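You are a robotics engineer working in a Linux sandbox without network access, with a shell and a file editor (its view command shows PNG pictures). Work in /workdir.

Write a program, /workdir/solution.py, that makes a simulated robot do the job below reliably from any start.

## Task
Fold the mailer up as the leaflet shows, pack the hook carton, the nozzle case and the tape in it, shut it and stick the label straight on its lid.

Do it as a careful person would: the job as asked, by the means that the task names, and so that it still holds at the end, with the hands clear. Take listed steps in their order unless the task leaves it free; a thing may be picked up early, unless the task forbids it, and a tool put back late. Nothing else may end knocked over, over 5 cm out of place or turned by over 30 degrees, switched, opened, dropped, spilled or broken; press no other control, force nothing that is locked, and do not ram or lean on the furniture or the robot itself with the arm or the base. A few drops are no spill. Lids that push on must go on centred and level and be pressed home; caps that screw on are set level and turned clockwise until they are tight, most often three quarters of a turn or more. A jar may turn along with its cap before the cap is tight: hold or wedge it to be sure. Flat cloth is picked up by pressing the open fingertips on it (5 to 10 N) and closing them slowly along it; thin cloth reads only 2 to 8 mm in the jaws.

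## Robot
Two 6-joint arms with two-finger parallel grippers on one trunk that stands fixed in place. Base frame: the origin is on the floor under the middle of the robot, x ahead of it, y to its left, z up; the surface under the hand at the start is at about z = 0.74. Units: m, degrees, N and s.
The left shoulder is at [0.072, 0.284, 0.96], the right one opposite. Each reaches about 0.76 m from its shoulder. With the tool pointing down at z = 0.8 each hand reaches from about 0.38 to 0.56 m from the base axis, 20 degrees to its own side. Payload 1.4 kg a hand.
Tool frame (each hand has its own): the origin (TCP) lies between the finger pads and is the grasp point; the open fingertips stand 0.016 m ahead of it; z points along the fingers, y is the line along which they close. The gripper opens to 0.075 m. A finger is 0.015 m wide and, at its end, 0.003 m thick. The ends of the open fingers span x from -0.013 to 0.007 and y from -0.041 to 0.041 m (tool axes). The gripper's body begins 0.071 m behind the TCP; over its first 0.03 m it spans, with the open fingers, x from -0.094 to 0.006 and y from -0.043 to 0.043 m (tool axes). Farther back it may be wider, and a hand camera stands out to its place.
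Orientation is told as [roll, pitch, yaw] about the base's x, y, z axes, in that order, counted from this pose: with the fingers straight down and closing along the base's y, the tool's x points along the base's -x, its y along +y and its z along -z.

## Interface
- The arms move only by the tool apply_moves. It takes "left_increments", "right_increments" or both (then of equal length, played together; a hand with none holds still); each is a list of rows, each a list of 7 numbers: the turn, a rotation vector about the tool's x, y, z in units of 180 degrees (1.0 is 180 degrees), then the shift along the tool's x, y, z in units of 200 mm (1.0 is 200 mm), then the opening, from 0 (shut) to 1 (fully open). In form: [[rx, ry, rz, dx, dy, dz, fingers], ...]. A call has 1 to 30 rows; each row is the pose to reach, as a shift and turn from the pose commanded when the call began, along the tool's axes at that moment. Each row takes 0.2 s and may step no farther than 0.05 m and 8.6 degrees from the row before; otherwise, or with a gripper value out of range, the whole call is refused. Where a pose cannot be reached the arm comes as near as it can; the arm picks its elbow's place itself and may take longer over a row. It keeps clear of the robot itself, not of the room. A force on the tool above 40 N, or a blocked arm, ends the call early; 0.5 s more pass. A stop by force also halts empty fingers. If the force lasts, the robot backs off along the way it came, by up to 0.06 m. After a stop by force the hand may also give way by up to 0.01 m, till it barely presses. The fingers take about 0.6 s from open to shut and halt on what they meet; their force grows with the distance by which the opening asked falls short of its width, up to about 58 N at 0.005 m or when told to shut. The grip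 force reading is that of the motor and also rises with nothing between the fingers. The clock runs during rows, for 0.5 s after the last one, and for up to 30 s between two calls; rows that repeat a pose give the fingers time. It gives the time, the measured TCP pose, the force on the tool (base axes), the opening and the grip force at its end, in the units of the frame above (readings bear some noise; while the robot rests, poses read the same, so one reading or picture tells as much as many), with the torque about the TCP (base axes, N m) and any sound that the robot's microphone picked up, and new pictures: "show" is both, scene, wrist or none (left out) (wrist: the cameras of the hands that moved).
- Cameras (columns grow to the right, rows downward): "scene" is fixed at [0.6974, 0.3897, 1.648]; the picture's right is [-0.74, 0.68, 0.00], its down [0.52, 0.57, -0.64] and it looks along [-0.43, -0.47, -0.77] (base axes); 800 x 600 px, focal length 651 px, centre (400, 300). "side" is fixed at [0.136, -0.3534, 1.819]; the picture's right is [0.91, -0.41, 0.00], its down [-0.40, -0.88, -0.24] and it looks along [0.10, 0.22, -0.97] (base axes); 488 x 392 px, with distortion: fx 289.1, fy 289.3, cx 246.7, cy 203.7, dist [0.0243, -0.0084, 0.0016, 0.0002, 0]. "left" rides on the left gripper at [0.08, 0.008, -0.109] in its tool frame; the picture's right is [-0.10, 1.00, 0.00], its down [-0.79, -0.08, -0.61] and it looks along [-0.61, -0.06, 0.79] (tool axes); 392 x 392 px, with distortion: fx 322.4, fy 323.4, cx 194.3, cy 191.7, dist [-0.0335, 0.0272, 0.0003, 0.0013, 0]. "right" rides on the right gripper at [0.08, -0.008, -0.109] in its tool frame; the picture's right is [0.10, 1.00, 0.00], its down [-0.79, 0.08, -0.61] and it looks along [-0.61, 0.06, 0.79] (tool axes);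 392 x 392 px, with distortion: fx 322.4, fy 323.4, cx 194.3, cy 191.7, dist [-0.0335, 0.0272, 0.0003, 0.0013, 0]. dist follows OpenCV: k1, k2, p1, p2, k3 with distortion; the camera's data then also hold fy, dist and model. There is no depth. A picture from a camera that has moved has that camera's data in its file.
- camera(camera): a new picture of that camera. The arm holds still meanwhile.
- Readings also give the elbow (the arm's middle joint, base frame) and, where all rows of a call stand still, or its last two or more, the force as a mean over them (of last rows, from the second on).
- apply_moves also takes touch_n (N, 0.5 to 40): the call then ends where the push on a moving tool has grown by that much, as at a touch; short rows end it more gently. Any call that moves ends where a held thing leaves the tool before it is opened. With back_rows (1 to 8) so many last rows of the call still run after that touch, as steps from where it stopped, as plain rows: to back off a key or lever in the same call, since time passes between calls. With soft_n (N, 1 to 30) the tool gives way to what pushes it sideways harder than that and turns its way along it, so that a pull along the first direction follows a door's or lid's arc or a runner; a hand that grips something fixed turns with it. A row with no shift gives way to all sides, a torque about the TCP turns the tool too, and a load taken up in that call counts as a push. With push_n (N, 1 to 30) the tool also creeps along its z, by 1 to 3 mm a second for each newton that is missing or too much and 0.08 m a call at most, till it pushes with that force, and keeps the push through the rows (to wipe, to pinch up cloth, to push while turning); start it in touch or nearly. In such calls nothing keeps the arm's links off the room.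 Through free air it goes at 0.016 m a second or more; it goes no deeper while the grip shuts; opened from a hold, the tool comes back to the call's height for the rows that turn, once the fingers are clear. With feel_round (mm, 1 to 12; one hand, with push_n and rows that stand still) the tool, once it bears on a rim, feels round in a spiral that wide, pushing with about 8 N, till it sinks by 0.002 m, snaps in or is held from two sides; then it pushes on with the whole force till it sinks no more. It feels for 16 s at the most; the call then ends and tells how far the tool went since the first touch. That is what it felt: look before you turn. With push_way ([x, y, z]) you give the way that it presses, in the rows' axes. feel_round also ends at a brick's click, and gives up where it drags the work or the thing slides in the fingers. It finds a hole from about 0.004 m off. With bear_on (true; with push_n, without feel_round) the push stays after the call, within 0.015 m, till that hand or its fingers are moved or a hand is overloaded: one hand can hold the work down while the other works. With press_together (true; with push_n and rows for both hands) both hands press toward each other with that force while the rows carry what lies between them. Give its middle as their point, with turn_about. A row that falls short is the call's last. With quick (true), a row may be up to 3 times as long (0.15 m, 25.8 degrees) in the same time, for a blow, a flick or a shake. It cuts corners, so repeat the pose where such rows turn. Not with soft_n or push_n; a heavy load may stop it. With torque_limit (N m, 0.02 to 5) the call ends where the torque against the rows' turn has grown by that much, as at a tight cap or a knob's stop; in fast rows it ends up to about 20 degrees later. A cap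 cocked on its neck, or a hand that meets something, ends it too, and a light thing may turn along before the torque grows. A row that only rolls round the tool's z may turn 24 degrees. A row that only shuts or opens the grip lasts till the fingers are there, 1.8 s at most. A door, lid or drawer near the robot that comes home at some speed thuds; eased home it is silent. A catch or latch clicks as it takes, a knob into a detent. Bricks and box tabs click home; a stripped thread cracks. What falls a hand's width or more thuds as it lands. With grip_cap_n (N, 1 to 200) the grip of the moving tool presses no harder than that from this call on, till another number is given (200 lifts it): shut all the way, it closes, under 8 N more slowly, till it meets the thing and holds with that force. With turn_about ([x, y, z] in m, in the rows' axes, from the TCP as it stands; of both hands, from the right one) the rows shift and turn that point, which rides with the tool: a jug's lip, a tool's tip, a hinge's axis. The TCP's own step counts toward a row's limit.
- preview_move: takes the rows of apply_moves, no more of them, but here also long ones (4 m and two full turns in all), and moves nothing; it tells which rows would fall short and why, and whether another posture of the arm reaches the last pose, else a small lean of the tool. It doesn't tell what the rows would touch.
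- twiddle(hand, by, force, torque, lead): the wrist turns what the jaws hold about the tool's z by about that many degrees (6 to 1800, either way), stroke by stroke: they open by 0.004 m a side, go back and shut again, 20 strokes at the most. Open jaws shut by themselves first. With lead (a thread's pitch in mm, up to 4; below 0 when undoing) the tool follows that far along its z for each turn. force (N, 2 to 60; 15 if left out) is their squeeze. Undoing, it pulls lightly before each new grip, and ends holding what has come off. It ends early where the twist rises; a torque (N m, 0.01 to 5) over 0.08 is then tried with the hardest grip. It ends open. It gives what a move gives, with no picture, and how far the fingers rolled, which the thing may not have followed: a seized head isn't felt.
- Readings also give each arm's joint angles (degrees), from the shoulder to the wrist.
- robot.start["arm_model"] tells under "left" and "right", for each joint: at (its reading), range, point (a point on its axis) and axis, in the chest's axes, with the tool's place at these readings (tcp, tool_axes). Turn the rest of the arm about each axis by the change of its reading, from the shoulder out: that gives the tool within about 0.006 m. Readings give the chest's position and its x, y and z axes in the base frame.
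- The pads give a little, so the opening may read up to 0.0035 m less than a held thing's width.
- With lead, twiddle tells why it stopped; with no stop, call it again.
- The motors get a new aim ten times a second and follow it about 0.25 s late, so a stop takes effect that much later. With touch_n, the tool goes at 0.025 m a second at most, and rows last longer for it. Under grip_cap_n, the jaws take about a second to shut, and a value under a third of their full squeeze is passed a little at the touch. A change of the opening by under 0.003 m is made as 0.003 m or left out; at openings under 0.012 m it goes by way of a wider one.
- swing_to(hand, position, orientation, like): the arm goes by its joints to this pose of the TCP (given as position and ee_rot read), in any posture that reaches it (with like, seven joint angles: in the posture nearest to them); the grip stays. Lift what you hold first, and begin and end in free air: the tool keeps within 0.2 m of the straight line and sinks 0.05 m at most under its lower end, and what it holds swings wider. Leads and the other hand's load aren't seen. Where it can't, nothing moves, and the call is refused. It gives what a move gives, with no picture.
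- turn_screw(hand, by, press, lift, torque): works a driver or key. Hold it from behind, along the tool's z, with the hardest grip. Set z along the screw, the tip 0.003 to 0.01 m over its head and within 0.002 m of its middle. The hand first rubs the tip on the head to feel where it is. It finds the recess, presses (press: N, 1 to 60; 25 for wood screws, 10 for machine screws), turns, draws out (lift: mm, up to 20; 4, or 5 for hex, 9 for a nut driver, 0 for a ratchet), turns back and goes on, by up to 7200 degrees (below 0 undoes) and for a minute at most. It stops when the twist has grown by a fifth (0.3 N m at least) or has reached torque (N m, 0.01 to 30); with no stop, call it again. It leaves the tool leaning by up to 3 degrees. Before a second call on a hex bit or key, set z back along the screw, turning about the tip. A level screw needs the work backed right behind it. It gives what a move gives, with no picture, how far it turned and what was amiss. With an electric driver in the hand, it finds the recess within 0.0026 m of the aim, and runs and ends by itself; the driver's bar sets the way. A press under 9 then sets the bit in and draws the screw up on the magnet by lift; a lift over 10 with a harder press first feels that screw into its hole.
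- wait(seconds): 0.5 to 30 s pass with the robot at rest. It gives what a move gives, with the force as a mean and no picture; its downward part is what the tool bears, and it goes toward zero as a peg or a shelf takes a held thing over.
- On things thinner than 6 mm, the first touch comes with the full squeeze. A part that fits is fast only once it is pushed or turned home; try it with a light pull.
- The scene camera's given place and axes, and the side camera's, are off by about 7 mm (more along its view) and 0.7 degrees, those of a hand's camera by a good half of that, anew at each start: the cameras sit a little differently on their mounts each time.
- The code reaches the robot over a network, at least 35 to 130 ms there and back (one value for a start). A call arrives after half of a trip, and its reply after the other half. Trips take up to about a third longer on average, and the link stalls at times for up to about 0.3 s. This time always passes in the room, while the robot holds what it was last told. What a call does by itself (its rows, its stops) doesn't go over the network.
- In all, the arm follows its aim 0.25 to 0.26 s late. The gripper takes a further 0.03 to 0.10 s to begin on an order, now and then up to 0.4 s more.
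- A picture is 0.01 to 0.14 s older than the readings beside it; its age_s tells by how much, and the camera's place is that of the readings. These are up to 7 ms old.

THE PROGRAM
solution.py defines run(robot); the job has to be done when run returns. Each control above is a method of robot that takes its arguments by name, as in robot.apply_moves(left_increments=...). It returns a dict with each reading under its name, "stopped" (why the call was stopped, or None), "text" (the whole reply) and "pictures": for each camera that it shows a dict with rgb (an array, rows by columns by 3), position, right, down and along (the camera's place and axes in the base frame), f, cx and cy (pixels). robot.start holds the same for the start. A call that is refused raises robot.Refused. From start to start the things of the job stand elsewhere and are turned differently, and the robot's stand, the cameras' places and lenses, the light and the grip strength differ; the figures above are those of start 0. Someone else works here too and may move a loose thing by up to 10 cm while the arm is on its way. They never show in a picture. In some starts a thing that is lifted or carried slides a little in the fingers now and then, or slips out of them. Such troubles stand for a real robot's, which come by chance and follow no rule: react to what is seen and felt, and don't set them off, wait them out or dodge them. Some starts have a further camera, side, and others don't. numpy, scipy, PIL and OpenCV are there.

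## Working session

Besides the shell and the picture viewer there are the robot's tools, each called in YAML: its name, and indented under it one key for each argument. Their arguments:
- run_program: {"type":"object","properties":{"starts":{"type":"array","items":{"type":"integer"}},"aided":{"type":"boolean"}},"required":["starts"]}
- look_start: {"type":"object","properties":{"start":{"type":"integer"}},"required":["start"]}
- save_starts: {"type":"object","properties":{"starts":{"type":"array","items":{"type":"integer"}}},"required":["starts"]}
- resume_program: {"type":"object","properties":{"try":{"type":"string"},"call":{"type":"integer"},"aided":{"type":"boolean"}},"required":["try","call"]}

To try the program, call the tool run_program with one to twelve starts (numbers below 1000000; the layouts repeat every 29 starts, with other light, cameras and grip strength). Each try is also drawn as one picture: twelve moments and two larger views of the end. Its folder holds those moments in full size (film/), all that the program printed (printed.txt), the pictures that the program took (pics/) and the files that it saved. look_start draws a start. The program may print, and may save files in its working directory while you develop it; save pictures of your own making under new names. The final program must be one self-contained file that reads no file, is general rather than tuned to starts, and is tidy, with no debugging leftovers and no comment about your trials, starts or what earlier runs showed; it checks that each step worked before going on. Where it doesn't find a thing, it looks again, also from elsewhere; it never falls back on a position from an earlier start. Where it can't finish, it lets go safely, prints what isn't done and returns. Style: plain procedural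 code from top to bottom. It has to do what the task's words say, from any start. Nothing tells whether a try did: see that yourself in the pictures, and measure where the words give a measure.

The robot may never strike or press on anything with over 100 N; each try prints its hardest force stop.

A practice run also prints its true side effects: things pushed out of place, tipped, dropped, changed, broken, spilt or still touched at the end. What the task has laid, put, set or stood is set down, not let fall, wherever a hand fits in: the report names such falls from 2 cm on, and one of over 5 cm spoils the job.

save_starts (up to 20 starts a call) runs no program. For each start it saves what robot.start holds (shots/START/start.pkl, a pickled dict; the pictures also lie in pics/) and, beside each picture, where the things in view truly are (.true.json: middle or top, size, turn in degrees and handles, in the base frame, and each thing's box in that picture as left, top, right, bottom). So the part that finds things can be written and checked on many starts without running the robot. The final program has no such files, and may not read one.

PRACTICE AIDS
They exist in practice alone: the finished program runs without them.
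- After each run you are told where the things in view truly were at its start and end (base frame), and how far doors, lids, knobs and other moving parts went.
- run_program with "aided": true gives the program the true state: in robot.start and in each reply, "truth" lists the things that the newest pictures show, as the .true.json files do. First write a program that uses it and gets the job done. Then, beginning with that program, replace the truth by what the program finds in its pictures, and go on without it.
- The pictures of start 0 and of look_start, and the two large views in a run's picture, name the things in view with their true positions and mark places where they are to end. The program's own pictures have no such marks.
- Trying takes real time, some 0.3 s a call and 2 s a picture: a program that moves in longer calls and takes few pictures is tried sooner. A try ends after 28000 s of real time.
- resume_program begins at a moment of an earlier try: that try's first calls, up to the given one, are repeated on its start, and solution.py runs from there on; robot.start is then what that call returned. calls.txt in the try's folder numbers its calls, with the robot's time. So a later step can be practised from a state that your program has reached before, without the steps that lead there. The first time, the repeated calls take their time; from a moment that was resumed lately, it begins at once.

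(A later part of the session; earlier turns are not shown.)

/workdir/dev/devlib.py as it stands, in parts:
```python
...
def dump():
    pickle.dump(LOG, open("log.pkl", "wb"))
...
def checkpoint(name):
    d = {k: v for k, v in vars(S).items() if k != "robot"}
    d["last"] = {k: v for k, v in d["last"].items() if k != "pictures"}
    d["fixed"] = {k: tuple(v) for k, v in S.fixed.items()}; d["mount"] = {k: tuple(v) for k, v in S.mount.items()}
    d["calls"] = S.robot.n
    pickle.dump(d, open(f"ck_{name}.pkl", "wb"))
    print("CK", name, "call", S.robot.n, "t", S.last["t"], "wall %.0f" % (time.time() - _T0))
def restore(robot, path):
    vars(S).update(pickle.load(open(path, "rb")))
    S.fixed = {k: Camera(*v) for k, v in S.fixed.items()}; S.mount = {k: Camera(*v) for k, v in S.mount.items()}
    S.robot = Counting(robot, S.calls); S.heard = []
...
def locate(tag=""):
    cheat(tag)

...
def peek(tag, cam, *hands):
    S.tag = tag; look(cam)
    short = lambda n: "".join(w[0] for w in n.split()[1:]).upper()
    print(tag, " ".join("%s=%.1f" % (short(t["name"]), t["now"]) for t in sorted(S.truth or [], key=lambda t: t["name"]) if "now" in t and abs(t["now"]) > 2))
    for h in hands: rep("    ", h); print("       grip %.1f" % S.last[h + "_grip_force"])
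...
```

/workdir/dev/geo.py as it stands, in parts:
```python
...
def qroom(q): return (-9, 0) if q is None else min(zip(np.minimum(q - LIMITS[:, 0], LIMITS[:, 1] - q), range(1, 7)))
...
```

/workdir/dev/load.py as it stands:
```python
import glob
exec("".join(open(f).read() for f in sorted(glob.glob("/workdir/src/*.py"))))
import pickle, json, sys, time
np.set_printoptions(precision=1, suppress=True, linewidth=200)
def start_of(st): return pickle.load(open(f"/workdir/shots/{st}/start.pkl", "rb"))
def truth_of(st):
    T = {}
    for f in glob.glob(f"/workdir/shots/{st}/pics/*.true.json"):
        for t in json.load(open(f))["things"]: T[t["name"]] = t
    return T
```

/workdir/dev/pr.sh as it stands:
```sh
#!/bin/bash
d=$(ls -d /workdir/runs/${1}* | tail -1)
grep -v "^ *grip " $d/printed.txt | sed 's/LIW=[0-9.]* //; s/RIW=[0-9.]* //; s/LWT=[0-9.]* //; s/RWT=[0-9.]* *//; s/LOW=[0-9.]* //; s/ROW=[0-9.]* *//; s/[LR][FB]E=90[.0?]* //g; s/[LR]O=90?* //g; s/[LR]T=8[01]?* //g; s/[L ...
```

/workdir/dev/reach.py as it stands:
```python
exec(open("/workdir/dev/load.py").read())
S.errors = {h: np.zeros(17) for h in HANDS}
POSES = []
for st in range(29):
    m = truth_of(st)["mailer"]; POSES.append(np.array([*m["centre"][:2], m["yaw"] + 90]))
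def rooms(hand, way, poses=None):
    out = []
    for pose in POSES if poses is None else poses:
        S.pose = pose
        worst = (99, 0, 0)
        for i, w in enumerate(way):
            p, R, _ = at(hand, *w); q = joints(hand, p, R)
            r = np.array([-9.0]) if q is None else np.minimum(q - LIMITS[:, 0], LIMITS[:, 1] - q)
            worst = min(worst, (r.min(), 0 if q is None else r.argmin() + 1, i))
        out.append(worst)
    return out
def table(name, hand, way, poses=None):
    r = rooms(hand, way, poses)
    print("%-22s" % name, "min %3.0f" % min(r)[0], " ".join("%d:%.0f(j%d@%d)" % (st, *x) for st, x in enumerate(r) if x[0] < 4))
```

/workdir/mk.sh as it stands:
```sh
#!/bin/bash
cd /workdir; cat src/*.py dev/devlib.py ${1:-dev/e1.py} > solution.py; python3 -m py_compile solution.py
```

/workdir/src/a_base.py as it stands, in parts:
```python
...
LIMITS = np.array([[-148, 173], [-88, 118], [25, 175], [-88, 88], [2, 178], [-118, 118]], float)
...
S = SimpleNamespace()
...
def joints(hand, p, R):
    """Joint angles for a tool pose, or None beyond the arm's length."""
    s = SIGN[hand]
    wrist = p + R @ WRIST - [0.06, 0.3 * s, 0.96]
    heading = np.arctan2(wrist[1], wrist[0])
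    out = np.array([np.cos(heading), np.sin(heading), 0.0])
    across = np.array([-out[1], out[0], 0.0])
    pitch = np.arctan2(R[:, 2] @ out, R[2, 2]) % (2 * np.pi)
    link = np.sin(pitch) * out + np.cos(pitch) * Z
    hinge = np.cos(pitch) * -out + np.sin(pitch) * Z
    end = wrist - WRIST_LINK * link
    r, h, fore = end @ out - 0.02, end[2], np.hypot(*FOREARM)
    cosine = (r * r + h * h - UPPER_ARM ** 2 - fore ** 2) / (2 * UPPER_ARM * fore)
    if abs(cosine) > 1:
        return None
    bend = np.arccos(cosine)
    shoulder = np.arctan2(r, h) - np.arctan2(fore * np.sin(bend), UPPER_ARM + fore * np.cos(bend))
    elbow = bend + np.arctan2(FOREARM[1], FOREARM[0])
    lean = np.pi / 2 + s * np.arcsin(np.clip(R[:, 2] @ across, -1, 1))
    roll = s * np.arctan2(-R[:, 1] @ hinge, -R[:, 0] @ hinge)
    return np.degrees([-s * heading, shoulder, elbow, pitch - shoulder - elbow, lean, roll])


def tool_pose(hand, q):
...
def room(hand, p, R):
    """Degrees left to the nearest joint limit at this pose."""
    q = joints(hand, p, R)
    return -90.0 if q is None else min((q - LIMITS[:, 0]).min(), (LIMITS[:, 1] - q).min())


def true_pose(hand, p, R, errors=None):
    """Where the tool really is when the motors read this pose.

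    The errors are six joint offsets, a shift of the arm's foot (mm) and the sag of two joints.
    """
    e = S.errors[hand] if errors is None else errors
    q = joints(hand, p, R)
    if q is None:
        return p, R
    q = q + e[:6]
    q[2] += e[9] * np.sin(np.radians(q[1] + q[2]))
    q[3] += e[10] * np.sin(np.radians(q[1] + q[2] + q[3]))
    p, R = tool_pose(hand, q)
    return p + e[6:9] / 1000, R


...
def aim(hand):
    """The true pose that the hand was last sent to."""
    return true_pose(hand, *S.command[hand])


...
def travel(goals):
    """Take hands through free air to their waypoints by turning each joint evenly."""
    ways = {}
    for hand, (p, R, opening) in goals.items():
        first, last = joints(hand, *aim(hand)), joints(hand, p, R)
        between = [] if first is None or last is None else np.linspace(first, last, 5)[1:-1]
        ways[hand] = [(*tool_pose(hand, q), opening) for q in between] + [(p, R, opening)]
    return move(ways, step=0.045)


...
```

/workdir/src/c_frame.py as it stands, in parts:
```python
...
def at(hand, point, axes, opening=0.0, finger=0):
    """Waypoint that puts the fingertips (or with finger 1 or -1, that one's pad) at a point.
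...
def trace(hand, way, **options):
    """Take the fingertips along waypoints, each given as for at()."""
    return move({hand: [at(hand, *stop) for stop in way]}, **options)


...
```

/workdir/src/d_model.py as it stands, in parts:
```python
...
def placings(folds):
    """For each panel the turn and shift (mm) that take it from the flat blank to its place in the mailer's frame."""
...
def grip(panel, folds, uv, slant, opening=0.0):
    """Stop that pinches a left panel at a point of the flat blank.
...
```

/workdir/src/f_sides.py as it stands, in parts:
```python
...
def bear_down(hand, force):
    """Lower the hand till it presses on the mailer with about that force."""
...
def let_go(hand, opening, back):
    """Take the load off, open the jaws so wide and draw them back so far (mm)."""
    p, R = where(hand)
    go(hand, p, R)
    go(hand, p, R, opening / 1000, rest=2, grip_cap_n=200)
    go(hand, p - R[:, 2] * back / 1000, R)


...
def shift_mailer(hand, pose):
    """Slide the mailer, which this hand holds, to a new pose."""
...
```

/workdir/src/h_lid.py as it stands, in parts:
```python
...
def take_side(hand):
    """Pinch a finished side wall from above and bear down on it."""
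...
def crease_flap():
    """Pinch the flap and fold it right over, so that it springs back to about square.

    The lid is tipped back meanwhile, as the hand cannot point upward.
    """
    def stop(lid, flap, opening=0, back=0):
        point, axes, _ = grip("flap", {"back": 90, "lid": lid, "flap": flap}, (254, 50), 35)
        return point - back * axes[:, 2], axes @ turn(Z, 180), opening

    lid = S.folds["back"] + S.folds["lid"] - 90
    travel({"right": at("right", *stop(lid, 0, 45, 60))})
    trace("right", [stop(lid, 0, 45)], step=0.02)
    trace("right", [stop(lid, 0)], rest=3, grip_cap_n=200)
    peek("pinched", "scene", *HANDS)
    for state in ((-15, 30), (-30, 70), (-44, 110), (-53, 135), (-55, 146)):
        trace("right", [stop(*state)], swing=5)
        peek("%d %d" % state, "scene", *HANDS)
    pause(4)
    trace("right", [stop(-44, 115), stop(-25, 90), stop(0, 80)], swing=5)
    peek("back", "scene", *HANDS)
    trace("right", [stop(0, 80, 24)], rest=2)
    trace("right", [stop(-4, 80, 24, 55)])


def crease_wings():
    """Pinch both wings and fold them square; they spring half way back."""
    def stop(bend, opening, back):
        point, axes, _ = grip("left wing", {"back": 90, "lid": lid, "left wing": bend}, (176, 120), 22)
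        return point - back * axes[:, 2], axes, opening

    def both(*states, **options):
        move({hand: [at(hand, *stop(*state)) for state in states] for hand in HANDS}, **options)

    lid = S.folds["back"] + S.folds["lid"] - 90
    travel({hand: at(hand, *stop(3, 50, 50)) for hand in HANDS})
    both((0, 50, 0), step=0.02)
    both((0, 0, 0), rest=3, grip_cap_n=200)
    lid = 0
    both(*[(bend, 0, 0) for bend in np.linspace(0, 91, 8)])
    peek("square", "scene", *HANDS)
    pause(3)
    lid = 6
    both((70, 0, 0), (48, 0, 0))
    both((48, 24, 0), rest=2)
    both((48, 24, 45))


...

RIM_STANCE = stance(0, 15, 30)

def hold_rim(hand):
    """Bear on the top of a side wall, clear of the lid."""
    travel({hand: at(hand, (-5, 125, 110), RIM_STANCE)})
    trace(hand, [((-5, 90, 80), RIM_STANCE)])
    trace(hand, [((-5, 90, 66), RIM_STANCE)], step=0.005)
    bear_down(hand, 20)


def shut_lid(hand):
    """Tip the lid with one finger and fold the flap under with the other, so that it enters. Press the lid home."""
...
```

resume_program:
  try: "090_start28"
  call: 430
  aided: true

```text
start 28: the program ran to its end; ended at 598 s after 56 calls; force stops 0; side effects: order box left dust is still touched; picture: runs/091_start28/film.png
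truly, at the start (base frame, m): mailer middle [0.33, 0.002, 0.741], turned -86.0 degrees; hook carton middle [0.574, -0.285, 0.752], turned -83.0 degrees; mailer inside top [0.334, 0.002, 0.743], turned -86.0 degrees; nozzle case middle [0.494, -0.289, 0.752], turned -93.0 degrees; tape middle [0.414, -0.293, 0.752], turned 93.0 degrees; label middle [0.349, 0.374, 0.815], turned -88.0 degrees; mailer left outer wall middle [0.321, 0.127, 0.741], turned to -0.0 degrees (shut 90.0, open 0.0); mailer left wall top middle [0.319, 0.163, 0.741], turned to 0.0 degrees (shut 90.0, open 0.0); mailer left back ear middle [0.407, 0.121, 0.741], turned to 0.0 degrees (shut 90.0, open 0.0); mailer left front ear middle [0.237, 0.109, 0.741], turned to -0.0 degrees (shut 90.0, open 0.0); mailer left inner wall middle [0.316, 0.198, 0.741], turned to 0.0 degrees (shut 90.0, open 0.0); mailer back wall middle [0.416, 0.007, 0.741], turned to -0.0 degrees (shut 90.0, open 0.0); mailer front wall middle [0.244, -0.004, 0.741], turned to 0.0 degrees (shut 90.0, open 0.0); mailer left lid wing middle [0.494, 0.119, 0.741], turned to 0.0 degrees (shut 90.0, open 0.0); mailer lid middle [0.501, 0.013, 0.741], turned to -0.0 degrees (shut 90.0, open 0.0); mailer right outer wall middle [0.338, -0.124, 0.741], turned to -0.0 degrees (shut 90.0, open 0.0)
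truly, at the end (base frame, m): mailer middle [0.471, -0.033, 0.744], turned -82.0 degrees; hook carton middle [0.468, 0.019, 0.754], turned 3.0 degrees; mailer inside top [0.475, -0.033, 0.746], turned -82.0 degrees; nozzle case middle [0.474, -0.026, 0.754], turned 3.0 degrees; tape middle [0.451, -0.073, 0.755], turned 35.0 degrees; label middle [0.349, 0.374, 0.815], turned -88.0 degrees; mailer left wall top middle [0.462, 0.057, 0.81], turned to 78.8 degrees (shut 90.0, open 0.0); mailer left outer wall middle [0.46, 0.06, 0.777], turned to 89.7 degrees (shut 90.0, open 0.0); mailer left inner wall middle [0.461, 0.053, 0.779], turned to 100.4 degrees (shut 90.0, open 0.0); mailer left back ear middle [0.49, 0.06, 0.774], turned to 89.5 degrees (shut 90.0, open 0.0); mailer left lid wing middle [0.52, 0.079, 0.859], turned to 18.6 degrees (shut 90.0, open 0.0); mailer front wall middle [0.419, -0.04, 0.779], turned to 90.1 degrees (shut 90.0, open 0.0); mailer right wall top middle [0.486, -0.122, 0.81], turned to 81.7 degrees (shut 90.0, open 0.0); mailer right lid wing middle [0.53, -0.102, 0.863], turned to 103.5 degrees (shut 90.0, open 0.0); mailer tuck flap middle [0.531, -0.025, 0.923], turned to 72.1 degrees (shut 90.0, open 0.0); mailer back wall middle [0.526, -0.026, 0.774], turned to 88.8 degrees (shut 90.0, open 0.0)
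truly, parts that move: mailer left outer wall turns from 90 (shut) to 0 (open) degrees: -0 at the start, -0 to 90.4 on the way, 89.7 at the end; mailer left wall top turns from 90 (shut) to 0 (open) degrees: 0 at the start, 0 to 80 on the way, 78.8 at the end; mailer left back ear turns from 90 (shut) to 0 (open) degrees: 0 at the start, 0 to 89.5 on the way, 89.5 at the end; mailer left front ear turns from 90 (shut) to 0 (open) degrees: -0 at the start, -0 to -0 on the way, -0 at the end; mailer left inner wall turns from 90 (shut) to 0 (open) degrees: 0 at the start, 0 to 101.6 on the way, 100.4 at the end; mailer back wall turns from 90 (shut) to 0 (open) degrees: -0 at the start, -0 to 91.2 on the way, 88.8 at the end; mailer front wall turns from 90 (shut) to 0 (open) degrees: 0 at the start, 0 to 90.1 on the way, 90.1 at the end; mailer left lid wing turns from 90 (shut) to 0 (open) degrees: 0 at the start, 0 to 50.6 on the way, 18.6 at the end
8.8 L=-10.3 RIW=97.6 RLW=103.5 ROW=89.6 RWT=81.7 TF=72.1
     l tip [-10.9  97.   67.3] lag [3.4 0.9 1.3] rot [ 0.3 -0.8  0.2] F [-1.4  1.5  2.6] op 0.0 
       grip 41.3
     r tip [-27.6 -31.1 133.8] lag [-0.9 -1.1  1.1] rot [-0.1  0.4  0.3] F [4.7 3.8 0.3] op 74.7 
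       grip 0.0
46 BW=88.8 FW=90.1 LIW=100.4 LLW=19.5 LOW=89.7 LWT=78.8 L=-10.3 RIW=97.6 RLW=103.5 ROW=89.6 RWT=81.7 TF=72.1
     l tip [-11.   97.   67.3] lag [3.3 0.8 1.3] rot [ 0.3 -0.8  0.2] F [-0.9  0.5  2.9] op 0.0 
       grip 41.0
     r tip [-31.7 -30.5 109. ] lag [-1.  -0.5  0.3] rot [-0.   0.  -0.2] F [1.4 0.5 1.1] op 74.7 
       grip 0.2
astride BW=88.8 FW=90.1 LIW=100.4 LLW=19.0 LOW=89.7 LWT=78.8 L=-10.3 RIW=97.6 RLW=103.5 ROW=89.6 RWT=81.7 TF=72.1
     l tip [-11.   97.   67.3] lag [3.3 0.8 1.3] rot [ 0.3 -0.8  0.2] F [-1.8  0.9  3.7] op 0.0 
       grip 41.7
     r tip [-15.5 -31.  107.2] lag [-1.2 -1.   0.3] rot [-0.   0.2 -0.2] F [ 1.5  1.7 -0.6] op 42.6 
       grip 0.0
63 BW=88.8 FW=90.1 LIW=100.4 LLW=19.0 LOW=89.7 LWT=78.8 L=-10.3 RIW=97.6 RLW=103.5 ROW=89.6 RWT=81.7 TF=72.1
     l tip [-11.   97.   67.3] lag [3.3 0.8 1.3] rot [ 0.3 -0.8  0.2] F [-0.9  1.2  2.5] op 0.0 
       grip 41.4
     r tip [-23.8 -30.7  87.1] lag [-0.8 -0.7  0.6] rot [0.1 0.3 0. ] F [1.9 0.9 0.2] op 42.6 
       grip 0.0
67 BW=88.8 FW=90.1 LIW=100.4 LLW=18.8 LOW=89.7 LWT=78.8 L=-10.3 RIW=97.6 RLW=103.5 ROW=89.6 RWT=81.7 TF=72.1
     l tip [-11.   96.9  67.2] lag [3.3 0.8 1.2] rot [ 0.3 -0.8  0.2] F [-0.3  0.8  3.5] op 0.0 
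       grip 40.5
     r tip [-54.8 -30.5 101.7] lag [-0.8 -0.5  0.6] rot [0.1 0.1 0. ] F [3.3 1.5 1.2] op 57.6 
       grip 0.0
90 BW=88.8 FW=90.1 LIW=100.4 LLW=18.7 LOW=89.7 LWT=78.8 L=-10.3 RIW=97.6 RLW=103.5 ROW=89.6 RWT=81.7 TF=72.1
     l tip [-11.   96.9  67.2] lag [3.3 0.8 1.2] rot [ 0.3 -0.8  0.2] F [-0.9 -0.2  3.7] op 0.0 
       grip 40.8
     r tip [-63.5 -30.3  69.4] lag [-0.  -0.3  1.9] rot [0.3 0.1 0. ] F [0.3 0.  0.8] op 57.6 
       grip 0.1
pressed BW=88.8 FW=90.1 LIW=100.4 LLW=18.7 LOW=89.7 LWT=78.8 L=-10.3 RIW=97.6 RLW=103.5 ROW=89.6 RWT=81.7 TF=72.1
     l tip [-11.   96.9  67.2] lag [3.3 0.7 1.2] rot [ 0.2 -0.8  0.2] F [-0.8  0.7  2.8] op 0.0 
       grip 41.5
     r tip [-64.  -31.   58.1] lag [-0.5 -1.   2. ] rot [ 0.2  0.2 -0.1] F [-0.4 -0.2  1.2] op 57.6 
       grip 0.0
shut t598 moved [ 29.1 -10.2] 14 tilt 3 LFE=90? LO=90 LT=79 LI=100 RFE=90? RO=90 RT=82 RI=98 back=89 lid=-10 flap=72 RBE=90? RW=104 front=90 LBE=90? LW=19
CK n call 486 t 597.5 wall 309
```

```bash
cd /workdir && dev/pr.sh 091 | head -40; python3 dev/show.py 091
```

```text
 t542 moved [0. 0.] 0 tilt 0 LT=79 LI=101 back=91 lid=-4? flap=78? RW=104 front=90 LW=51
swapped t555 moved [1.9 2.1] 1 tilt 0 LT=79 LI=100 RT=82 back=91 lid=-4? flap=78? RW=104 front=90 LW=51
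in BW=90.9 FW=90.1 LLW=35.1 RLW=103.4 TF=64.4
 l tip [ 52.1 69.2 108.3] lag [ 7.4 10.2 -5.7] rot [ 2.6 -1.3 1.8] F [1.1 6.1 0.2] op 27.9 
squeezed FW=90.1 LLW=15.9 L=-2.4 RLW=103.3 TF=64.6
 l tip [ 58.1 61. 111.1] lag [ 5.4 3. -2.5] rot [ 1.2 -1.3 0.5] F [2. 0.4 0.1] op 12.3 
left wing t566 moved [ 6.1 -4.8] -1 tilt 0 LT=79 LI=100 RT=82 back=91 lid=-4? flap=78? RW=103 front=90 LW=24
rim t575 moved [ 4.3 -6.8] -3 tilt 0 LT=79 LI=100 RT=82 back=89 lid=-10 flap=65 RW=103 front=90 LW=18
CK m call 459 t 574.8 wall 263
lid 10 BW=88.8 FW=90.1 LLW=20.7 L=-10.3 RLW=103.5 TF=72.1
 l tip [-10.9 97. 67.4] lag [3.4 0.9 1.4] rot [ 0.3 -0.8 0.2] F [-0. 0.4 2.3] op 0.0 
 r tip [ 2.7 -29.8 145.3] lag [-1.5 0.2 0.7] rot [0.1 0.2 0.3] F [6.7 3.5 0.8] op 74.7 
lid 22 BW=88.8 FW=90.1 LLW=20.4 L=-10.3 RLW=103.5 TF=72.1
 l tip [-10.9 97. 67.4] lag [3.4 0.9 1.4] rot [ 0.3 -0.8 0.2] F [-0.6 0.7 1.8] op 0.0 
 r tip [-13.9 -31. 140.6] lag [-2. -1. 0.3] rot [-0.1 0.4 0.3] F [2.9 2.5 0.7] op 74.7 
lid 34 BW=88.8 FW=90.1 LLW=20.2 L=-10.3 RLW=103.5 TF=72.1
 l tip [-10.9 97. 67.3] lag [3.4 0.9 1.3] rot [ 0.3 -0.8 0.2] F [-1.4 1.5 2.6] op 0.0 
 r tip [-27.6 -31.1 133.8] lag [-0.9 -1.1 1.1] rot [-0.1 0.4 0.3] F [4.7 3.8 0.3] op 74.7 
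46 BW=88.8 FW=90.1 LLW=19.5 L=-10.3 RLW=103.5 TF=72.1
 l tip [-11. 97. 67.3] lag [3.3 0.8 1.3] rot [ 0.3 -0.8 0.2] F [-0.9 0.5 2.9] op 0.0 
 r tip [-31.7 -30.5 109. ] lag [-1. -0.5 0.3] rot [-0. 0. -0.2] F [1.4 0.5 1.1] op 74.7 
astride BW=88.8 FW=90.1 LLW=19.0 L=-10.3 RLW=103.5 TF=72.1
 l tip [-11. 97. 67.3] lag [3.3 0.8 1.3] rot [ 0.3 -0.8 0.2] F [-1.8 0.9 3.7] op 0.0 
 r tip [-15.5 -31. 107.2] lag [-1.2 -1. 0.3] rot [-0. 0.2 -0.2] F [ 1.5 1.7 -0.6] op 42.6 
63 BW=88.8 FW=90.1 LLW=19.0 L=-10.3 RLW=103.5 TF=72.1
 l tip [-11. 97. 67.3] lag [3.3 0.8 1.3] rot [ 0.3 -0.8 0.2] F [-0.9 1.2 2.5] op 0.0 
 r tip [-23.8 -30.7 87.1] lag [-0.8 -0.7 0.6] rot [0.1 0.3 0. ] F [1.9 0.9 0.2] op 42.6 
67 BW=88.8 FW=90.1 LLW=18.8 L=-10.3 RLW=103.5 TF=72.1
 l tip [-11. 96.9 67.2] lag [3.3 0.8 1.2] rot [ 0.3 -0.8 0.2] F [-0.3 0.8 3.5] op 0.0 
 r tip [-54.8 -30.5 101.7] lag [-0.8 -0.5 0.6] rot [0.1 0.1 0. ] F [3.3 1.5 1.2] op 57.6 
90 BW=88.8 FW=90.1 LLW=18.7 L=-10.3 RLW=103.5 TF=72.1
 l tip [-11. 96.9 67.2] lag [3.3 0.8 1.2] rot [ 0.3 -0.8 0.2] F [-0.9 -0.2 3.7] op 0.0 
 r tip [-63.5 -30.3 69.4] lag [-0. -0.3 1.9] rot [0.3 0.1 0. ] F [0.3 0. 0.8] op 57.6 
pressed BW=88.8 FW=90.1 LLW=18.7 L=-10.3 RLW=103.5 TF=72.1
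 l tip [-11. 96.9 67.2] lag [3.3 0.7 1.2] rot [ 0.2 -0.8 0.2] F [-0.8 0.7 2.8] op 0.0 
 r tip [-64. -31. 58.1] lag [-0.5 -1. 2. ] rot [ 0.2 0.2 -0.1] F [-0.4 -0.2 1.2] op 57.6 
shut t598 moved [ 29.1 -10.2] 14 tilt 3 LT=79 LI=100 RT=82 back=89 lid=-10 flap=72 RW=104 front=90 LW=19
CK n call 486 t 597.5 wall 309
[(0, '', 'scene'), (1, '', 'side'), (2, 'swapped', 'scene'), (3, 'swapped', 'side'), (4, 'in', 'scene'), (5, 'squeezed', 'scene'), (6, 'left wing', 'scene'), (7, 'left wing', 'side'), (8, 'rim', 'scene'), (9, 'rim', 'side'), (10, 'lid 10', 'scene'), (11, 'lid 22', 'scene'), (12, 'lid 34', 'scene'), (13, '46', 'scene'), (14, 'astride', 'scene'), (15, '63', 'scene'), (16, '67', 'scene'), (17, '90', 'scene'), (18, 'pressed', 'scene'), (19, 'shut', 'scene'), (20, 'shut', 'side')]
```

```bash
cd /workdir && python3 dev/show.py 091 "[2,4,5,6,8,10]" 400 3
```

```text
(no output)
```

View /workdir/v/a.png

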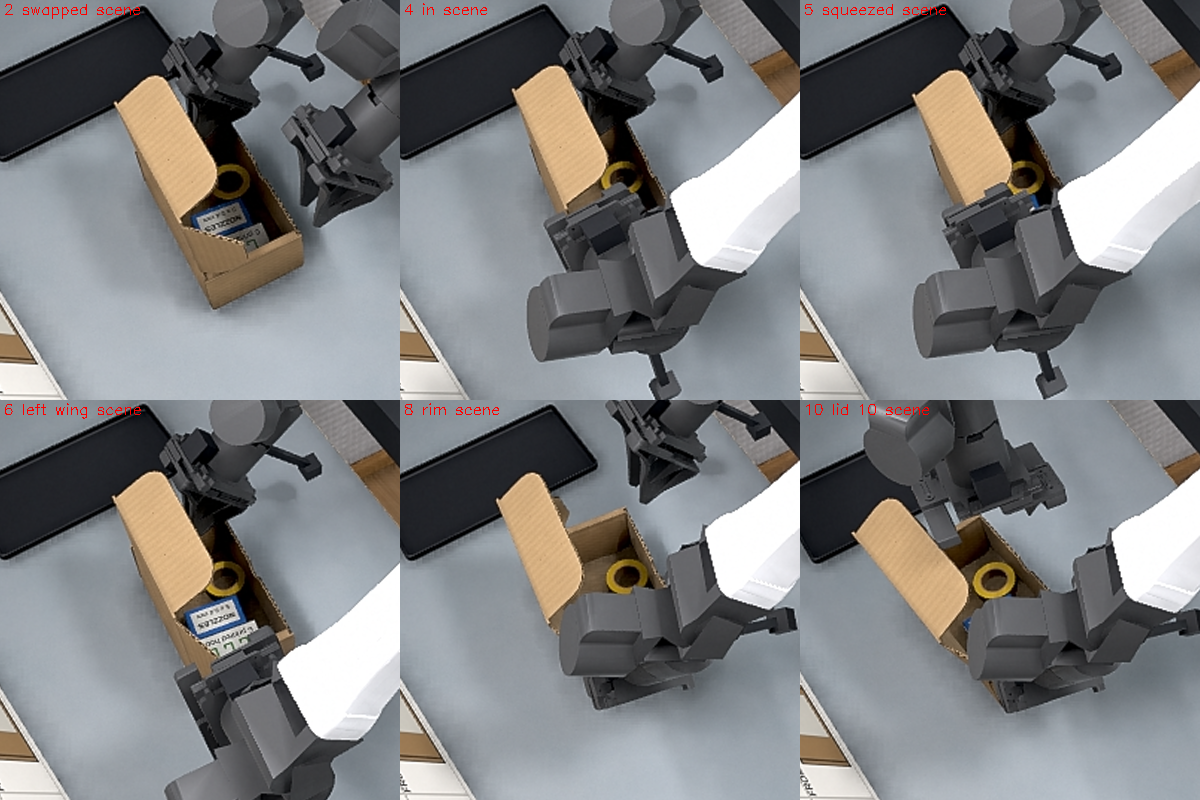

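```bash
cd /workdir && python3 - <<'EOF'
s = open("src/h_lid.py").read()
a, b = s.index("def crease_wings"), s.index("RIM_STANCE =")
s = s[:a] + '''def crease_wing(hand):
    """Pinch a wing and fold it square; it springs half way back."""
    def stop(bend, opening, back=0):
        point, axes, _ = grip("left wing", {"back": 90, "lid": lid, "left wing": bend}, (176, 120), 22)
        return point - back * axes[:, 2], axes, opening

    lid, first = S.folds["back"] + S.folds["lid"] - 90, S.folds.get(hand + " wing", 0)
    travel({hand: at(hand, *stop(first, 50, 50))})
    trace(hand, [stop(first, 50)], step=0.02)
    trace(hand, [stop(first, 0)], rest=3, grip_cap_n=200)
    trace(hand, [stop(bend, 0) for bend in np.linspace(first, 96, 8)], rest=6)
    peek("square", "scene", hand)
    trace(hand, [stop(72, 0), stop(52, 0)])
    trace(hand, [stop(52, 24)], rest=2)
    trace(hand, [stop(52, 24, 45)])


def flatten_wing(hand, gap):
    """Push a creased wing in with one finger and squeeze it toward the lid, so that it springs back to square."""
    def stop(v, opening, off=1):
        return R @ [168, v, -off] + p, axes, opening, 1

    folds = {"back": 90, "lid": S.folds["back"] + S.folds["lid"] - 90}
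    R, p = placings(folds)["lid"]
    axes = grip("left wing", folds, (176, 120), 22)[1]
    travel({hand: at(hand, *stop(142, 34, 9))})
    trace(hand, [stop(84, 34, 9), stop(68, 32, 4), stop(59, 28)], step=0.012)
    peek("in", "scene", hand)
    trace(hand, [stop(58, gap)], rest=6)
    peek("squeezed", "scene", hand)
    trace(hand, [stop(60, 30), stop(74, 36, 4), stop(125, 36, 7)], step=0.015)


''' + s[b:]
open("src/h_lid.py", "w").write(s)
EOF
cat > dev/e3.py <<'EOF'
def run(robot):
    restore(robot, "/workdir/runs/086_start28/ck_j.pkl")
    locate()
    shift_mailer("left", (0.42, 0, 0)); bear_down("left", 20); locate("shifted")
    crease_wing("right"); locate("creased")
    flatten_wing("right", 12); locate("right wing")
    take_side("right")
    let_go("left", 26, 70)
    locate("swapped")
    crease_wing("left"); locate("creased")
    flatten_wing("left", 14)
    locate("left wing"); checkpoint("l")
    hold_rim("left")
    let_go("right", 26, 70)
    locate("rim"); checkpoint("m")
    shut_lid("right")
    locate("shut"); checkpoint("n")
    dump()
EOF
./mk.sh dev/e3.py
```

```text
(no output)
```

resume_program:
  try: "087_start28"
  call: 343
  aided: true

```text
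start 28: the program crashed; ended at 445 s after 13 calls; force stops 0; side effects: none; picture: runs/092_start28/film.png
truly, at the start (base frame, m): mailer middle [0.33, 0.002, 0.741], turned -86.0 degrees; hook carton middle [0.574, -0.285, 0.752], turned -83.0 degrees; mailer inside top [0.334, 0.002, 0.743], turned -86.0 degrees; nozzle case middle [0.494, -0.289, 0.752], turned -93.0 degrees; tape middle [0.414, -0.293, 0.752], turned 93.0 degrees; label middle [0.349, 0.374, 0.815], turned -88.0 degrees; mailer left outer wall middle [0.321, 0.127, 0.741], turned to -0.0 degrees (shut 90.0, open 0.0); mailer left wall top middle [0.319, 0.163, 0.741], turned to 0.0 degrees (shut 90.0, open 0.0); mailer left back ear middle [0.407, 0.121, 0.741], turned to 0.0 degrees (shut 90.0, open 0.0); mailer left front ear middle [0.237, 0.109, 0.741], turned to -0.0 degrees (shut 90.0, open 0.0); mailer left inner wall middle [0.316, 0.198, 0.741], turned to 0.0 degrees (shut 90.0, open 0.0); mailer back wall middle [0.416, 0.007, 0.741], turned to -0.0 degrees (shut 90.0, open 0.0); mailer front wall middle [0.244, -0.004, 0.741], turned to 0.0 degrees (shut 90.0, open 0.0); mailer left lid wing middle [0.494, 0.119, 0.741], turned to 0.0 degrees (shut 90.0, open 0.0); mailer lid middle [0.501, 0.013, 0.741], turned to -0.0 degrees (shut 90.0, open 0.0); mailer right outer wall middle [0.338, -0.124, 0.741], turned to -0.0 degrees (shut 90.0, open 0.0)
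truly, at the end (base frame, m): mailer middle [0.461, -0.038, 0.741], turned -91.0 degrees; hook carton middle [0.467, 0.014, 0.751], turned -7.0 degrees; mailer inside top [0.465, -0.038, 0.743], turned -91.0 degrees; nozzle case middle [0.463, -0.031, 0.751], turned -7.0 degrees; tape middle [0.464, -0.088, 0.751], turned 90.0 degrees; label middle [0.349, 0.374, 0.815], turned -88.0 degrees; mailer right lid wing middle [0.526, -0.145, 0.858], turned to -16.3 degrees (shut 90.0, open 0.0); mailer tuck flap middle [0.502, -0.039, 0.92], turned to 78.1 degrees (shut 90.0, open 0.0); mailer right wall top middle [0.459, -0.128, 0.807], turned to 81.1 degrees (shut 90.0, open 0.0); mailer lid middle [0.522, -0.039, 0.858], turned to -8.9 degrees (shut 90.0, open 0.0); mailer left wall top middle [0.464, 0.052, 0.807], turned to 80.3 degrees (shut 90.0, open 0.0); mailer right inner wall middle [0.459, -0.124, 0.776], turned to 98.2 degrees (shut 90.0, open 0.0); mailer right outer wall middle [0.459, -0.131, 0.774], turned to 89.6 degrees (shut 90.0, open 0.0); mailer left outer wall middle [0.464, 0.056, 0.774], turned to 89.6 degrees (shut 90.0, open 0.0); mailer left inner wall middle [0.464, 0.048, 0.776], turned to 98.9 degrees (shut 90.0, open 0.0); mailer left lid wing middle [0.524, 0.066, 0.858], turned to 0.0 degrees (shut 90.0, open 0.0)
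truly, parts that move: mailer left outer wall turns from 90 (shut) to 0 (open) degrees: -0 at the start, -0 to 89.6 on the way, 89.6 at the end; mailer left wall top turns from 90 (shut) to 0 (open) degrees: 0 at the start, 0 to 80.3 on the way, 80.3 at the end; mailer left back ear turns from 90 (shut) to 0 (open) degrees: 0 at the start, 0 to 0 on the way, 0 at the end; mailer left front ear turns from 90 (shut) to 0 (open) degrees: -0 at the start, -0 to -0 on the way, -0 at the end; mailer left inner wall turns from 90 (shut) to 0 (open) degrees: 0 at the start, 0 to 98.9 on the way, 98.9 at the end; mailer back wall turns from 90 (shut) to 0 (open) degrees: -0 at the start, -0 to -0 on the way, -0 at the end; mailer front wall turns from 90 (shut) to 0 (open) degrees: 0 at the start, 0 to 0 on the way, 0 at the end; mailer left lid wing turns from 90 (shut) to 0 (open) degrees: 0 at the start, 0 to 0 on the way, 0 at the end
 t436 moved [0. 0.] 0 tilt 0 LFE=90? LO=90 LT=80 LI=99 RFE=90? RO=90 RT=81 RI=98 back=91 lid=-9 flap=78 RBE=90? RW=-16 front=89? LBE=90?
shifted t444 moved [ 33.3 -37.1] -1 tilt 0 LFE=90? LO=90 LT=80 LI=99 RFE=90? RO=90 RT=81 RI=98 back=91 lid=-9 flap=78 RBE=90? RW=-16 front=89? LBE=90?
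ROOM right [-90]
Traceback (most recent call last):
  File "solution.py", line 1173, in run
    crease_wing("right"); locate("creased")
    ~~~~~~~~~~~^^^^^^^^^
  File "solution.py", line 975, in crease_wing
    travel({hand: at(hand, *stop(first, 50, 50))})
    ~~~~~~^^^^^^^^^^^^^^^^^^^^^^^^^^^^^^^^^^^^^^^^
  File "solution.py", line 210, in travel
    return move(ways, step=0.045)
  File "solution.py", line 1104, in move
    ok = _move0(ways, **kw)
  File "solution.py", line 186, in move
    fell_short = send({hand: way[:30] for hand, way in rows.items()}, **options)
  File "solution.py", line 1111, in send
    r = _send0(rows, **kw)
  File "solution.py", line 167, in send
    S.last = S.robot.apply_moves(**increments, **options)
             ~~~~~~~~~~~~~~~~~~~^^^^^^^^^^^^^^^^^^^^^^^^^
  File "solution.py", line 1062, in g
    return f(**kw)
Refused: row 8 steps farther than a row can; nothing moved
```

```bash
cd /workdir && dev/pr.sh 092 | head -60; python3 dev/show.py 092
```

```text
 t436 moved [0. 0.] 0 tilt 0 back=91 lid=-9 flap=78 RW=-16 front=89? LBE=90?
shifted t444 moved [ 33.3 -37.1] -1 tilt 0 back=91 lid=-9 flap=78 RW=-16 front=89? LBE=90?
ROOM right [-90]
Traceback (most recent call last):
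 File "solution.py", line 1173, in run
 crease_wing("right"); locate("creased")
 ~~~~~~~~~~~^^^^^^^^^
 File "solution.py", line 975, in crease_wing
 travel({hand: at(hand, *stop(first, 50, 50))})
 ~~~~~~^^^^^^^^^^^^^^^^^^^^^^^^^^^^^^^^^^^^^^^^
 File "solution.py", line 210, in travel
 return move(ways, step=0.045)
 File "solution.py", line 1104, in move
 ok = _move0(ways, **kw)
 File "solution.py", line 186, in move
 fell_short = send({hand: way[:30] for hand, way in rows.items()}, **options)
 File "solution.py", line 1111, in send
 r = _send0(rows, **kw)
 File "solution.py", line 167, in send
 S.last = S.robot.apply_moves(**increments, **options)
 ~~~~~~~~~~~~~~~~~~~^^^^^^^^^^^^^^^^^^^^^^^^^
 File "solution.py", line 1062, in g
 return f(**kw)
Refused: row 8 steps farther than a row can; nothing movedTraceback (most recent call last):
  File "/workdir/dev/show.py", line 3, in <module>
    L = pickle.load(open(run + "/log.pkl", "rb"))
                    ~~~~^^^^^^^^^^^^^^^^^^^^^^^^
FileNotFoundError: [Errno 2] No such file or directory: '/workdir/runs/092_start28/log.pkl'
```

```bash
cd /workdir && sed -i 's/^    shift_mailer("left", (0.42, 0, 0))/    take_side("left"); locate("taken"); shift_mailer("left", (0.41, 0, 0))/' dev/e3.py && ./mk.sh dev/e3.py
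```

```text
(no output)
```

resume_program:
  try: "087_start28"
  call: 343
  aided: true

```text
start 28: the program crashed; ended at 448 s after 17 calls; force stops 0; side effects: order box left side is still touched; order box left inner is still touched; picture: runs/093_start28/film.png
truly, at the start (base frame, m): mailer middle [0.33, 0.002, 0.741], turned -86.0 degrees; hook carton middle [0.574, -0.285, 0.752], turned -83.0 degrees; mailer inside top [0.334, 0.002, 0.743], turned -86.0 degrees; nozzle case middle [0.494, -0.289, 0.752], turned -93.0 degrees; tape middle [0.414, -0.293, 0.752], turned 93.0 degrees; label middle [0.349, 0.374, 0.815], turned -88.0 degrees; mailer left outer wall middle [0.321, 0.127, 0.741], turned to -0.0 degrees (shut 90.0, open 0.0); mailer left wall top middle [0.319, 0.163, 0.741], turned to 0.0 degrees (shut 90.0, open 0.0); mailer left back ear middle [0.407, 0.121, 0.741], turned to 0.0 degrees (shut 90.0, open 0.0); mailer left front ear middle [0.237, 0.109, 0.741], turned to -0.0 degrees (shut 90.0, open 0.0); mailer left inner wall middle [0.316, 0.198, 0.741], turned to 0.0 degrees (shut 90.0, open 0.0); mailer back wall middle [0.416, 0.007, 0.741], turned to -0.0 degrees (shut 90.0, open 0.0); mailer front wall middle [0.244, -0.004, 0.741], turned to 0.0 degrees (shut 90.0, open 0.0); mailer left lid wing middle [0.494, 0.119, 0.741], turned to 0.0 degrees (shut 90.0, open 0.0); mailer lid middle [0.501, 0.013, 0.741], turned to -0.0 degrees (shut 90.0, open 0.0); mailer right outer wall middle [0.338, -0.124, 0.741], turned to -0.0 degrees (shut 90.0, open 0.0)
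truly, at the end (base frame, m): mailer middle [0.424, -0.002, 0.741], turned -90.0 degrees; hook carton middle [0.428, 0.049, 0.751], turned -5.0 degrees; mailer inside top [0.428, -0.002, 0.743], turned -90.0 degrees; nozzle case middle [0.425, 0.005, 0.751], turned -6.0 degrees; tape middle [0.427, -0.052, 0.751], turned 91.0 degrees; label middle [0.349, 0.374, 0.815], turned -88.0 degrees; mailer left wall top middle [0.424, 0.088, 0.807], turned to 80.3 degrees (shut 90.0, open 0.0); mailer left inner wall middle [0.424, 0.084, 0.776], turned to 100.0 degrees (shut 90.0, open 0.0); mailer left outer wall middle [0.424, 0.091, 0.774], turned to 89.8 degrees (shut 90.0, open 0.0); mailer right lid wing middle [0.491, -0.108, 0.857], turned to -16.2 degrees (shut 90.0, open 0.0); mailer front wall middle [0.37, -0.002, 0.774], turned to 89.4 degrees (shut 90.0, open 0.0); mailer left lid wing middle [0.485, 0.103, 0.858], turned to 0.0 degrees (shut 90.0, open 0.0); mailer back wall middle [0.478, -0.003, 0.774], turned to 90.7 degrees (shut 90.0, open 0.0); mailer right wall top middle [0.424, -0.093, 0.807], turned to 81.1 degrees (shut 90.0, open 0.0); mailer lid middle [0.485, -0.003, 0.858], turned to -9.1 degrees (shut 90.0, open 0.0); mailer tuck flap middle [0.465, -0.003, 0.92], turned to 78.1 degrees (shut 90.0, open 0.0)
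truly, parts that move: mailer left outer wall turns from 90 (shut) to 0 (open) degrees: -0 at the start, -0 to 89.8 on the way, 89.8 at the end; mailer left wall top turns from 90 (shut) to 0 (open) degrees: 0 at the start, 0 to 80.4 on the way, 80.3 at the end; mailer left back ear turns from 90 (shut) to 0 (open) degrees: 0 at the start, 0 to 0 on the way, 0 at the end; mailer left front ear turns from 90 (shut) to 0 (open) degrees: -0 at the start, -0 to -0 on the way, -0 at the end; mailer left inner wall turns from 90 (shut) to 0 (open) degrees: 0 at the start, 0 to 100 on the way, 100 at the end; mailer back wall turns from 90 (shut) to 0 (open) degrees: -0 at the start, -0 to 90.9 on the way, 90.7 at the end; mailer front wall turns from 90 (shut) to 0 (open) degrees: 0 at the start, 0 to 89.4 on the way, 89.4 at the end; mailer left lid wing turns from 90 (shut) to 0 (open) degrees: 0 at the start, 0 to 0 on the way, 0 at the end
 t436 moved [0. 0.] 0 tilt 0 LFE=90? LO=90 LT=80 LI=99 RFE=90? RO=90 RT=81 RI=98 back=91 lid=-9 flap=78 RBE=90? RW=-16 front=89? LBE=90?
taken t443 moved [ 3.1 -5. ] -1 tilt 0 LFE=90? LO=90 LT=80 LI=100 RFE=90? RO=90? RT=81 RI=98? back=91 lid=-9 flap=78 RBE=90? RW=-16 front=89 LBE=90?
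shifted t448 moved [ 6.3 -1.1] 0 tilt 0 LFE=90? LO=90 LT=80 LI=100 RFE=90? RO=90? RT=81 RI=98? back=91 lid=-9 flap=78 RBE=90? RW=-16 front=89 LBE=90?
ROOM right [-90]
Traceback (most recent call last):
  File "solution.py", line 1173, in run
    crease_wing("right"); locate("creased")
    ~~~~~~~~~~~^^^^^^^^^
  File "solution.py", line 975, in crease_wing
    travel({hand: at(hand, *stop(first, 50, 50))})
    ~~~~~~^^^^^^^^^^^^^^^^^^^^^^^^^^^^^^^^^^^^^^^^
  File "solution.py", line 210, in travel
    return move(ways, step=0.045)
  File "solution.py", line 1104, in move
    ok = _move0(ways, **kw)
  File "solution.py", line 186, in move
    fell_short = send({hand: way[:30] for hand, way in rows.items()}, **options)
  File "solution.py", line 1111, in send
    r = _send0(rows, **kw)
  File "solution.py", line 167, in send
    S.last = S.robot.apply_moves(**increments, **options)
             ~~~~~~~~~~~~~~~~~~~^^^^^^^^^^^^^^^^^^^^^^^^^
  File "solution.py", line 1062, in g
    return f(**kw)
Refused: row 9 steps farther than a row can; nothing moved
```

```bash
cd /workdir && dev/pr.sh 093 | head -60; python3 dev/show.py 093
```

```text
 t436 moved [0. 0.] 0 tilt 0 back=91 lid=-9 flap=78 RW=-16 front=89? LBE=90?
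taken t443 moved [ 3.1 -5. ] -1 tilt 0 LI=100 back=91 lid=-9 flap=78 RW=-16 front=89 LBE=90?
shifted t448 moved [ 6.3 -1.1] 0 tilt 0 LI=100 back=91 lid=-9 flap=78 RW=-16 front=89 LBE=90?
ROOM right [-90]
Traceback (most recent call last):
 File "solution.py", line 1173, in run
 crease_wing("right"); locate("creased")
 ~~~~~~~~~~~^^^^^^^^^
 File "solution.py", line 975, in crease_wing
 travel({hand: at(hand, *stop(first, 50, 50))})
 ~~~~~~^^^^^^^^^^^^^^^^^^^^^^^^^^^^^^^^^^^^^^^^
 File "solution.py", line 210, in travel
 return move(ways, step=0.045)
 File "solution.py", line 1104, in move
 ok = _move0(ways, **kw)
 File "solution.py", line 186, in move
 fell_short = send({hand: way[:30] for hand, way in rows.items()}, **options)
 File "solution.py", line 1111, in send
 r = _send0(rows, **kw)
 File "solution.py", line 167, in send
 S.last = S.robot.apply_moves(**increments, **options)
 ~~~~~~~~~~~~~~~~~~~^^^^^^^^^^^^^^^^^^^^^^^^^
 File "solution.py", line 1062, in g
 return f(**kw)
Refused: row 9 steps farther than a row can; nothing movedTraceback (most recent call last):
  File "/workdir/dev/show.py", line 3, in <module>
    L = pickle.load(open(run + "/log.pkl", "rb"))
                    ~~~~^^^^^^^^^^^^^^^^^^^^^^^^
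FileNotFoundError: [Errno 2] No such file or directory: '/workdir/runs/093_start28/log.pkl'
```

```bash
cd /workdir && python3 - <<'EOF'
s = open("src/a_base.py").read()
s = s.replace('''    """Joint angles for a tool pose, or None beyond the arm's length."""''', '''    """Joint angles for a tool pose; beyond the arm's length, those of the stretched arm."""''')
s = s.replace('''    if abs(cosine) > 1:
        return None
    bend = np.arccos(cosine)
''', '''    bend = np.arccos(np.clip(cosine, -1, 1))
''')
s = s.replace('''    return -90.0 if q is None else min((q - LIMITS[:, 0]).min(), (LIMITS[:, 1] - q).min())''', '''    return min((q - LIMITS[:, 0]).min(), (LIMITS[:, 1] - q).min())''')
s = s.replace('''    q = joints(hand, p, R)
    if q is None:
        return p, R
    q = q + e[:6]
''', '''    q = joints(hand, p, R)
    beyond = p - tool_pose(hand, q)[0] if q[2] < LIMITS[2, 0] else 0
    q = q + e[:6]
''')
s = s.replace("    return p + e[6:9] / 1000, R\n", "    return p + beyond + e[6:9] / 1000, R\n")
s = s.replace('''        first, last = joints(hand, *aim(hand)), joints(hand, p, R)
        between = [] if first is None or last is None else np.linspace(first, last, 5)[1:-1]
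''', '''        between = np.linspace(joints(hand, *aim(hand)), joints(hand, p, R), 5)[1:-1]
''')
open("src/a_base.py", "w").write(s)
s = open("src/h_lid.py").read()
s = s.replace('''    lid, first = S.folds["back"] + S.folds["lid"] - 90, S.folds.get(hand + " wing", 0)
    travel({hand: at(hand, *stop(first, 50, 50))})
    trace(hand, [stop(first, 50)], step=0.02)
    trace(hand, [stop(first, 0)], rest=3, grip_cap_n=200)
    trace(hand, [stop(bend, 0) for bend in np.linspace(first, 96, 8)], rest=6)
''', '''    lid = S.folds["back"] + S.folds["lid"] - 90
    travel({hand: at(hand, *stop(5, 56, 50))})
    trace(hand, [stop(2, 56)], step=0.02)
    trace(hand, [stop(2, 0)], rest=3, grip_cap_n=200)
    trace(hand, [stop(bend, 0) for bend in np.linspace(2, 96, 8)], rest=6)
''')
open("src/h_lid.py", "w").write(s)
EOF
cat > dev/t11.py <<'EOF'
exec(open("/workdir/dev/geo.py").read())
def stop(lid, bend, opening, back=0):
    point, axes, _ = grip("left wing", {"back": 90, "lid": lid, "left wing": bend}, (176, 120), 22)
    return point - back * axes[:, 2], axes, opening
def fl(lid, v, opening, off):
    folds = {"back": 90, "lid": lid}; R, p = placings(folds)["lid"]
    return R @ [168, v, -off] + p, grip("left wing", folds, (176, 120), 22)[1], opening, 1
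for x in (0.38, 0.39, 0.40, 0.41, 0.42, 0.43):
  for y in (-0.05, 0, 0.05):
    S.pose = np.array([x, y, 0])
    print(x, y, *["%4.0f(%d)" % qroom(joints("right", *at("right", *w)[:2])) for w in (stop(-9, 5, 56, 50), stop(-9, 2, 56), stop(-9, 50, 0), stop(-9, 96, 0), stop(0, 96, 0), fl(-9, 142, 34, 9), fl(-9, 58, 12, 1))])
EOF
python3 dev/t11.py; ./mk.sh dev/e3.py
```

```text
0.38 -0.05   16(6)   21(5)   25(3)   33(3)   24(3)   12(6)   20(5)
0.38 0   21(5)   20(5)   27(3)   43(3)   34(3)   20(5)   21(5)
0.38 0.05   21(5)   22(5)   32(3)   40(5)   32(5)   20(5)   25(5)
0.39 -0.05   15(4)   21(5)   27(3)   35(3)   25(3)   12(6)   20(5)
0.39 0   21(5)   20(5)   30(3)   44(3)   35(3)   20(5)   21(5)
0.39 0.05   21(5)   22(5)   34(3)   41(5)   33(5)   20(5)   24(5)
0.4 -0.05   14(4)   21(5)   30(3)   37(3)   27(3)   13(6)   20(5)
0.4 0   21(5)   20(5)   32(3)   46(5)   37(3)   20(5)   21(5)
0.4 0.05   21(5)   22(5)   36(3)   42(5)   34(5)   20(5)   24(5)
0.41 -0.05   13(4)   20(5)   32(3)   38(3)   29(3)   12(4)   20(5)
0.41 0   21(5)   20(5)   34(3)   46(5)   38(3)   20(5)   21(5)
0.41 0.05   21(5)   22(5)   38(3)   43(5)   35(5)   20(5)   24(5)
0.42 -0.05   12(4)   20(5)   34(3)   40(3)   30(3)   10(4)   20(5)
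0.42 0   21(5)   20(5)   36(3)   47(5)   39(3)   20(5)   21(5)
0.42 0.05   21(5)   22(5)   41(3)   43(5)   36(5)   20(5)   24(5)
0.43 -0.05   10(4)   20(5)   37(3)   42(3)   32(3)    9(4)   20(5)
0.43 0   21(5)   20(5)   39(3)   48(5)   41(3)   20(5)   21(5)
0.43 0.05   21(5)   21(5)   43(3)   44(5)   37(5)   20(5)   24(5)
```

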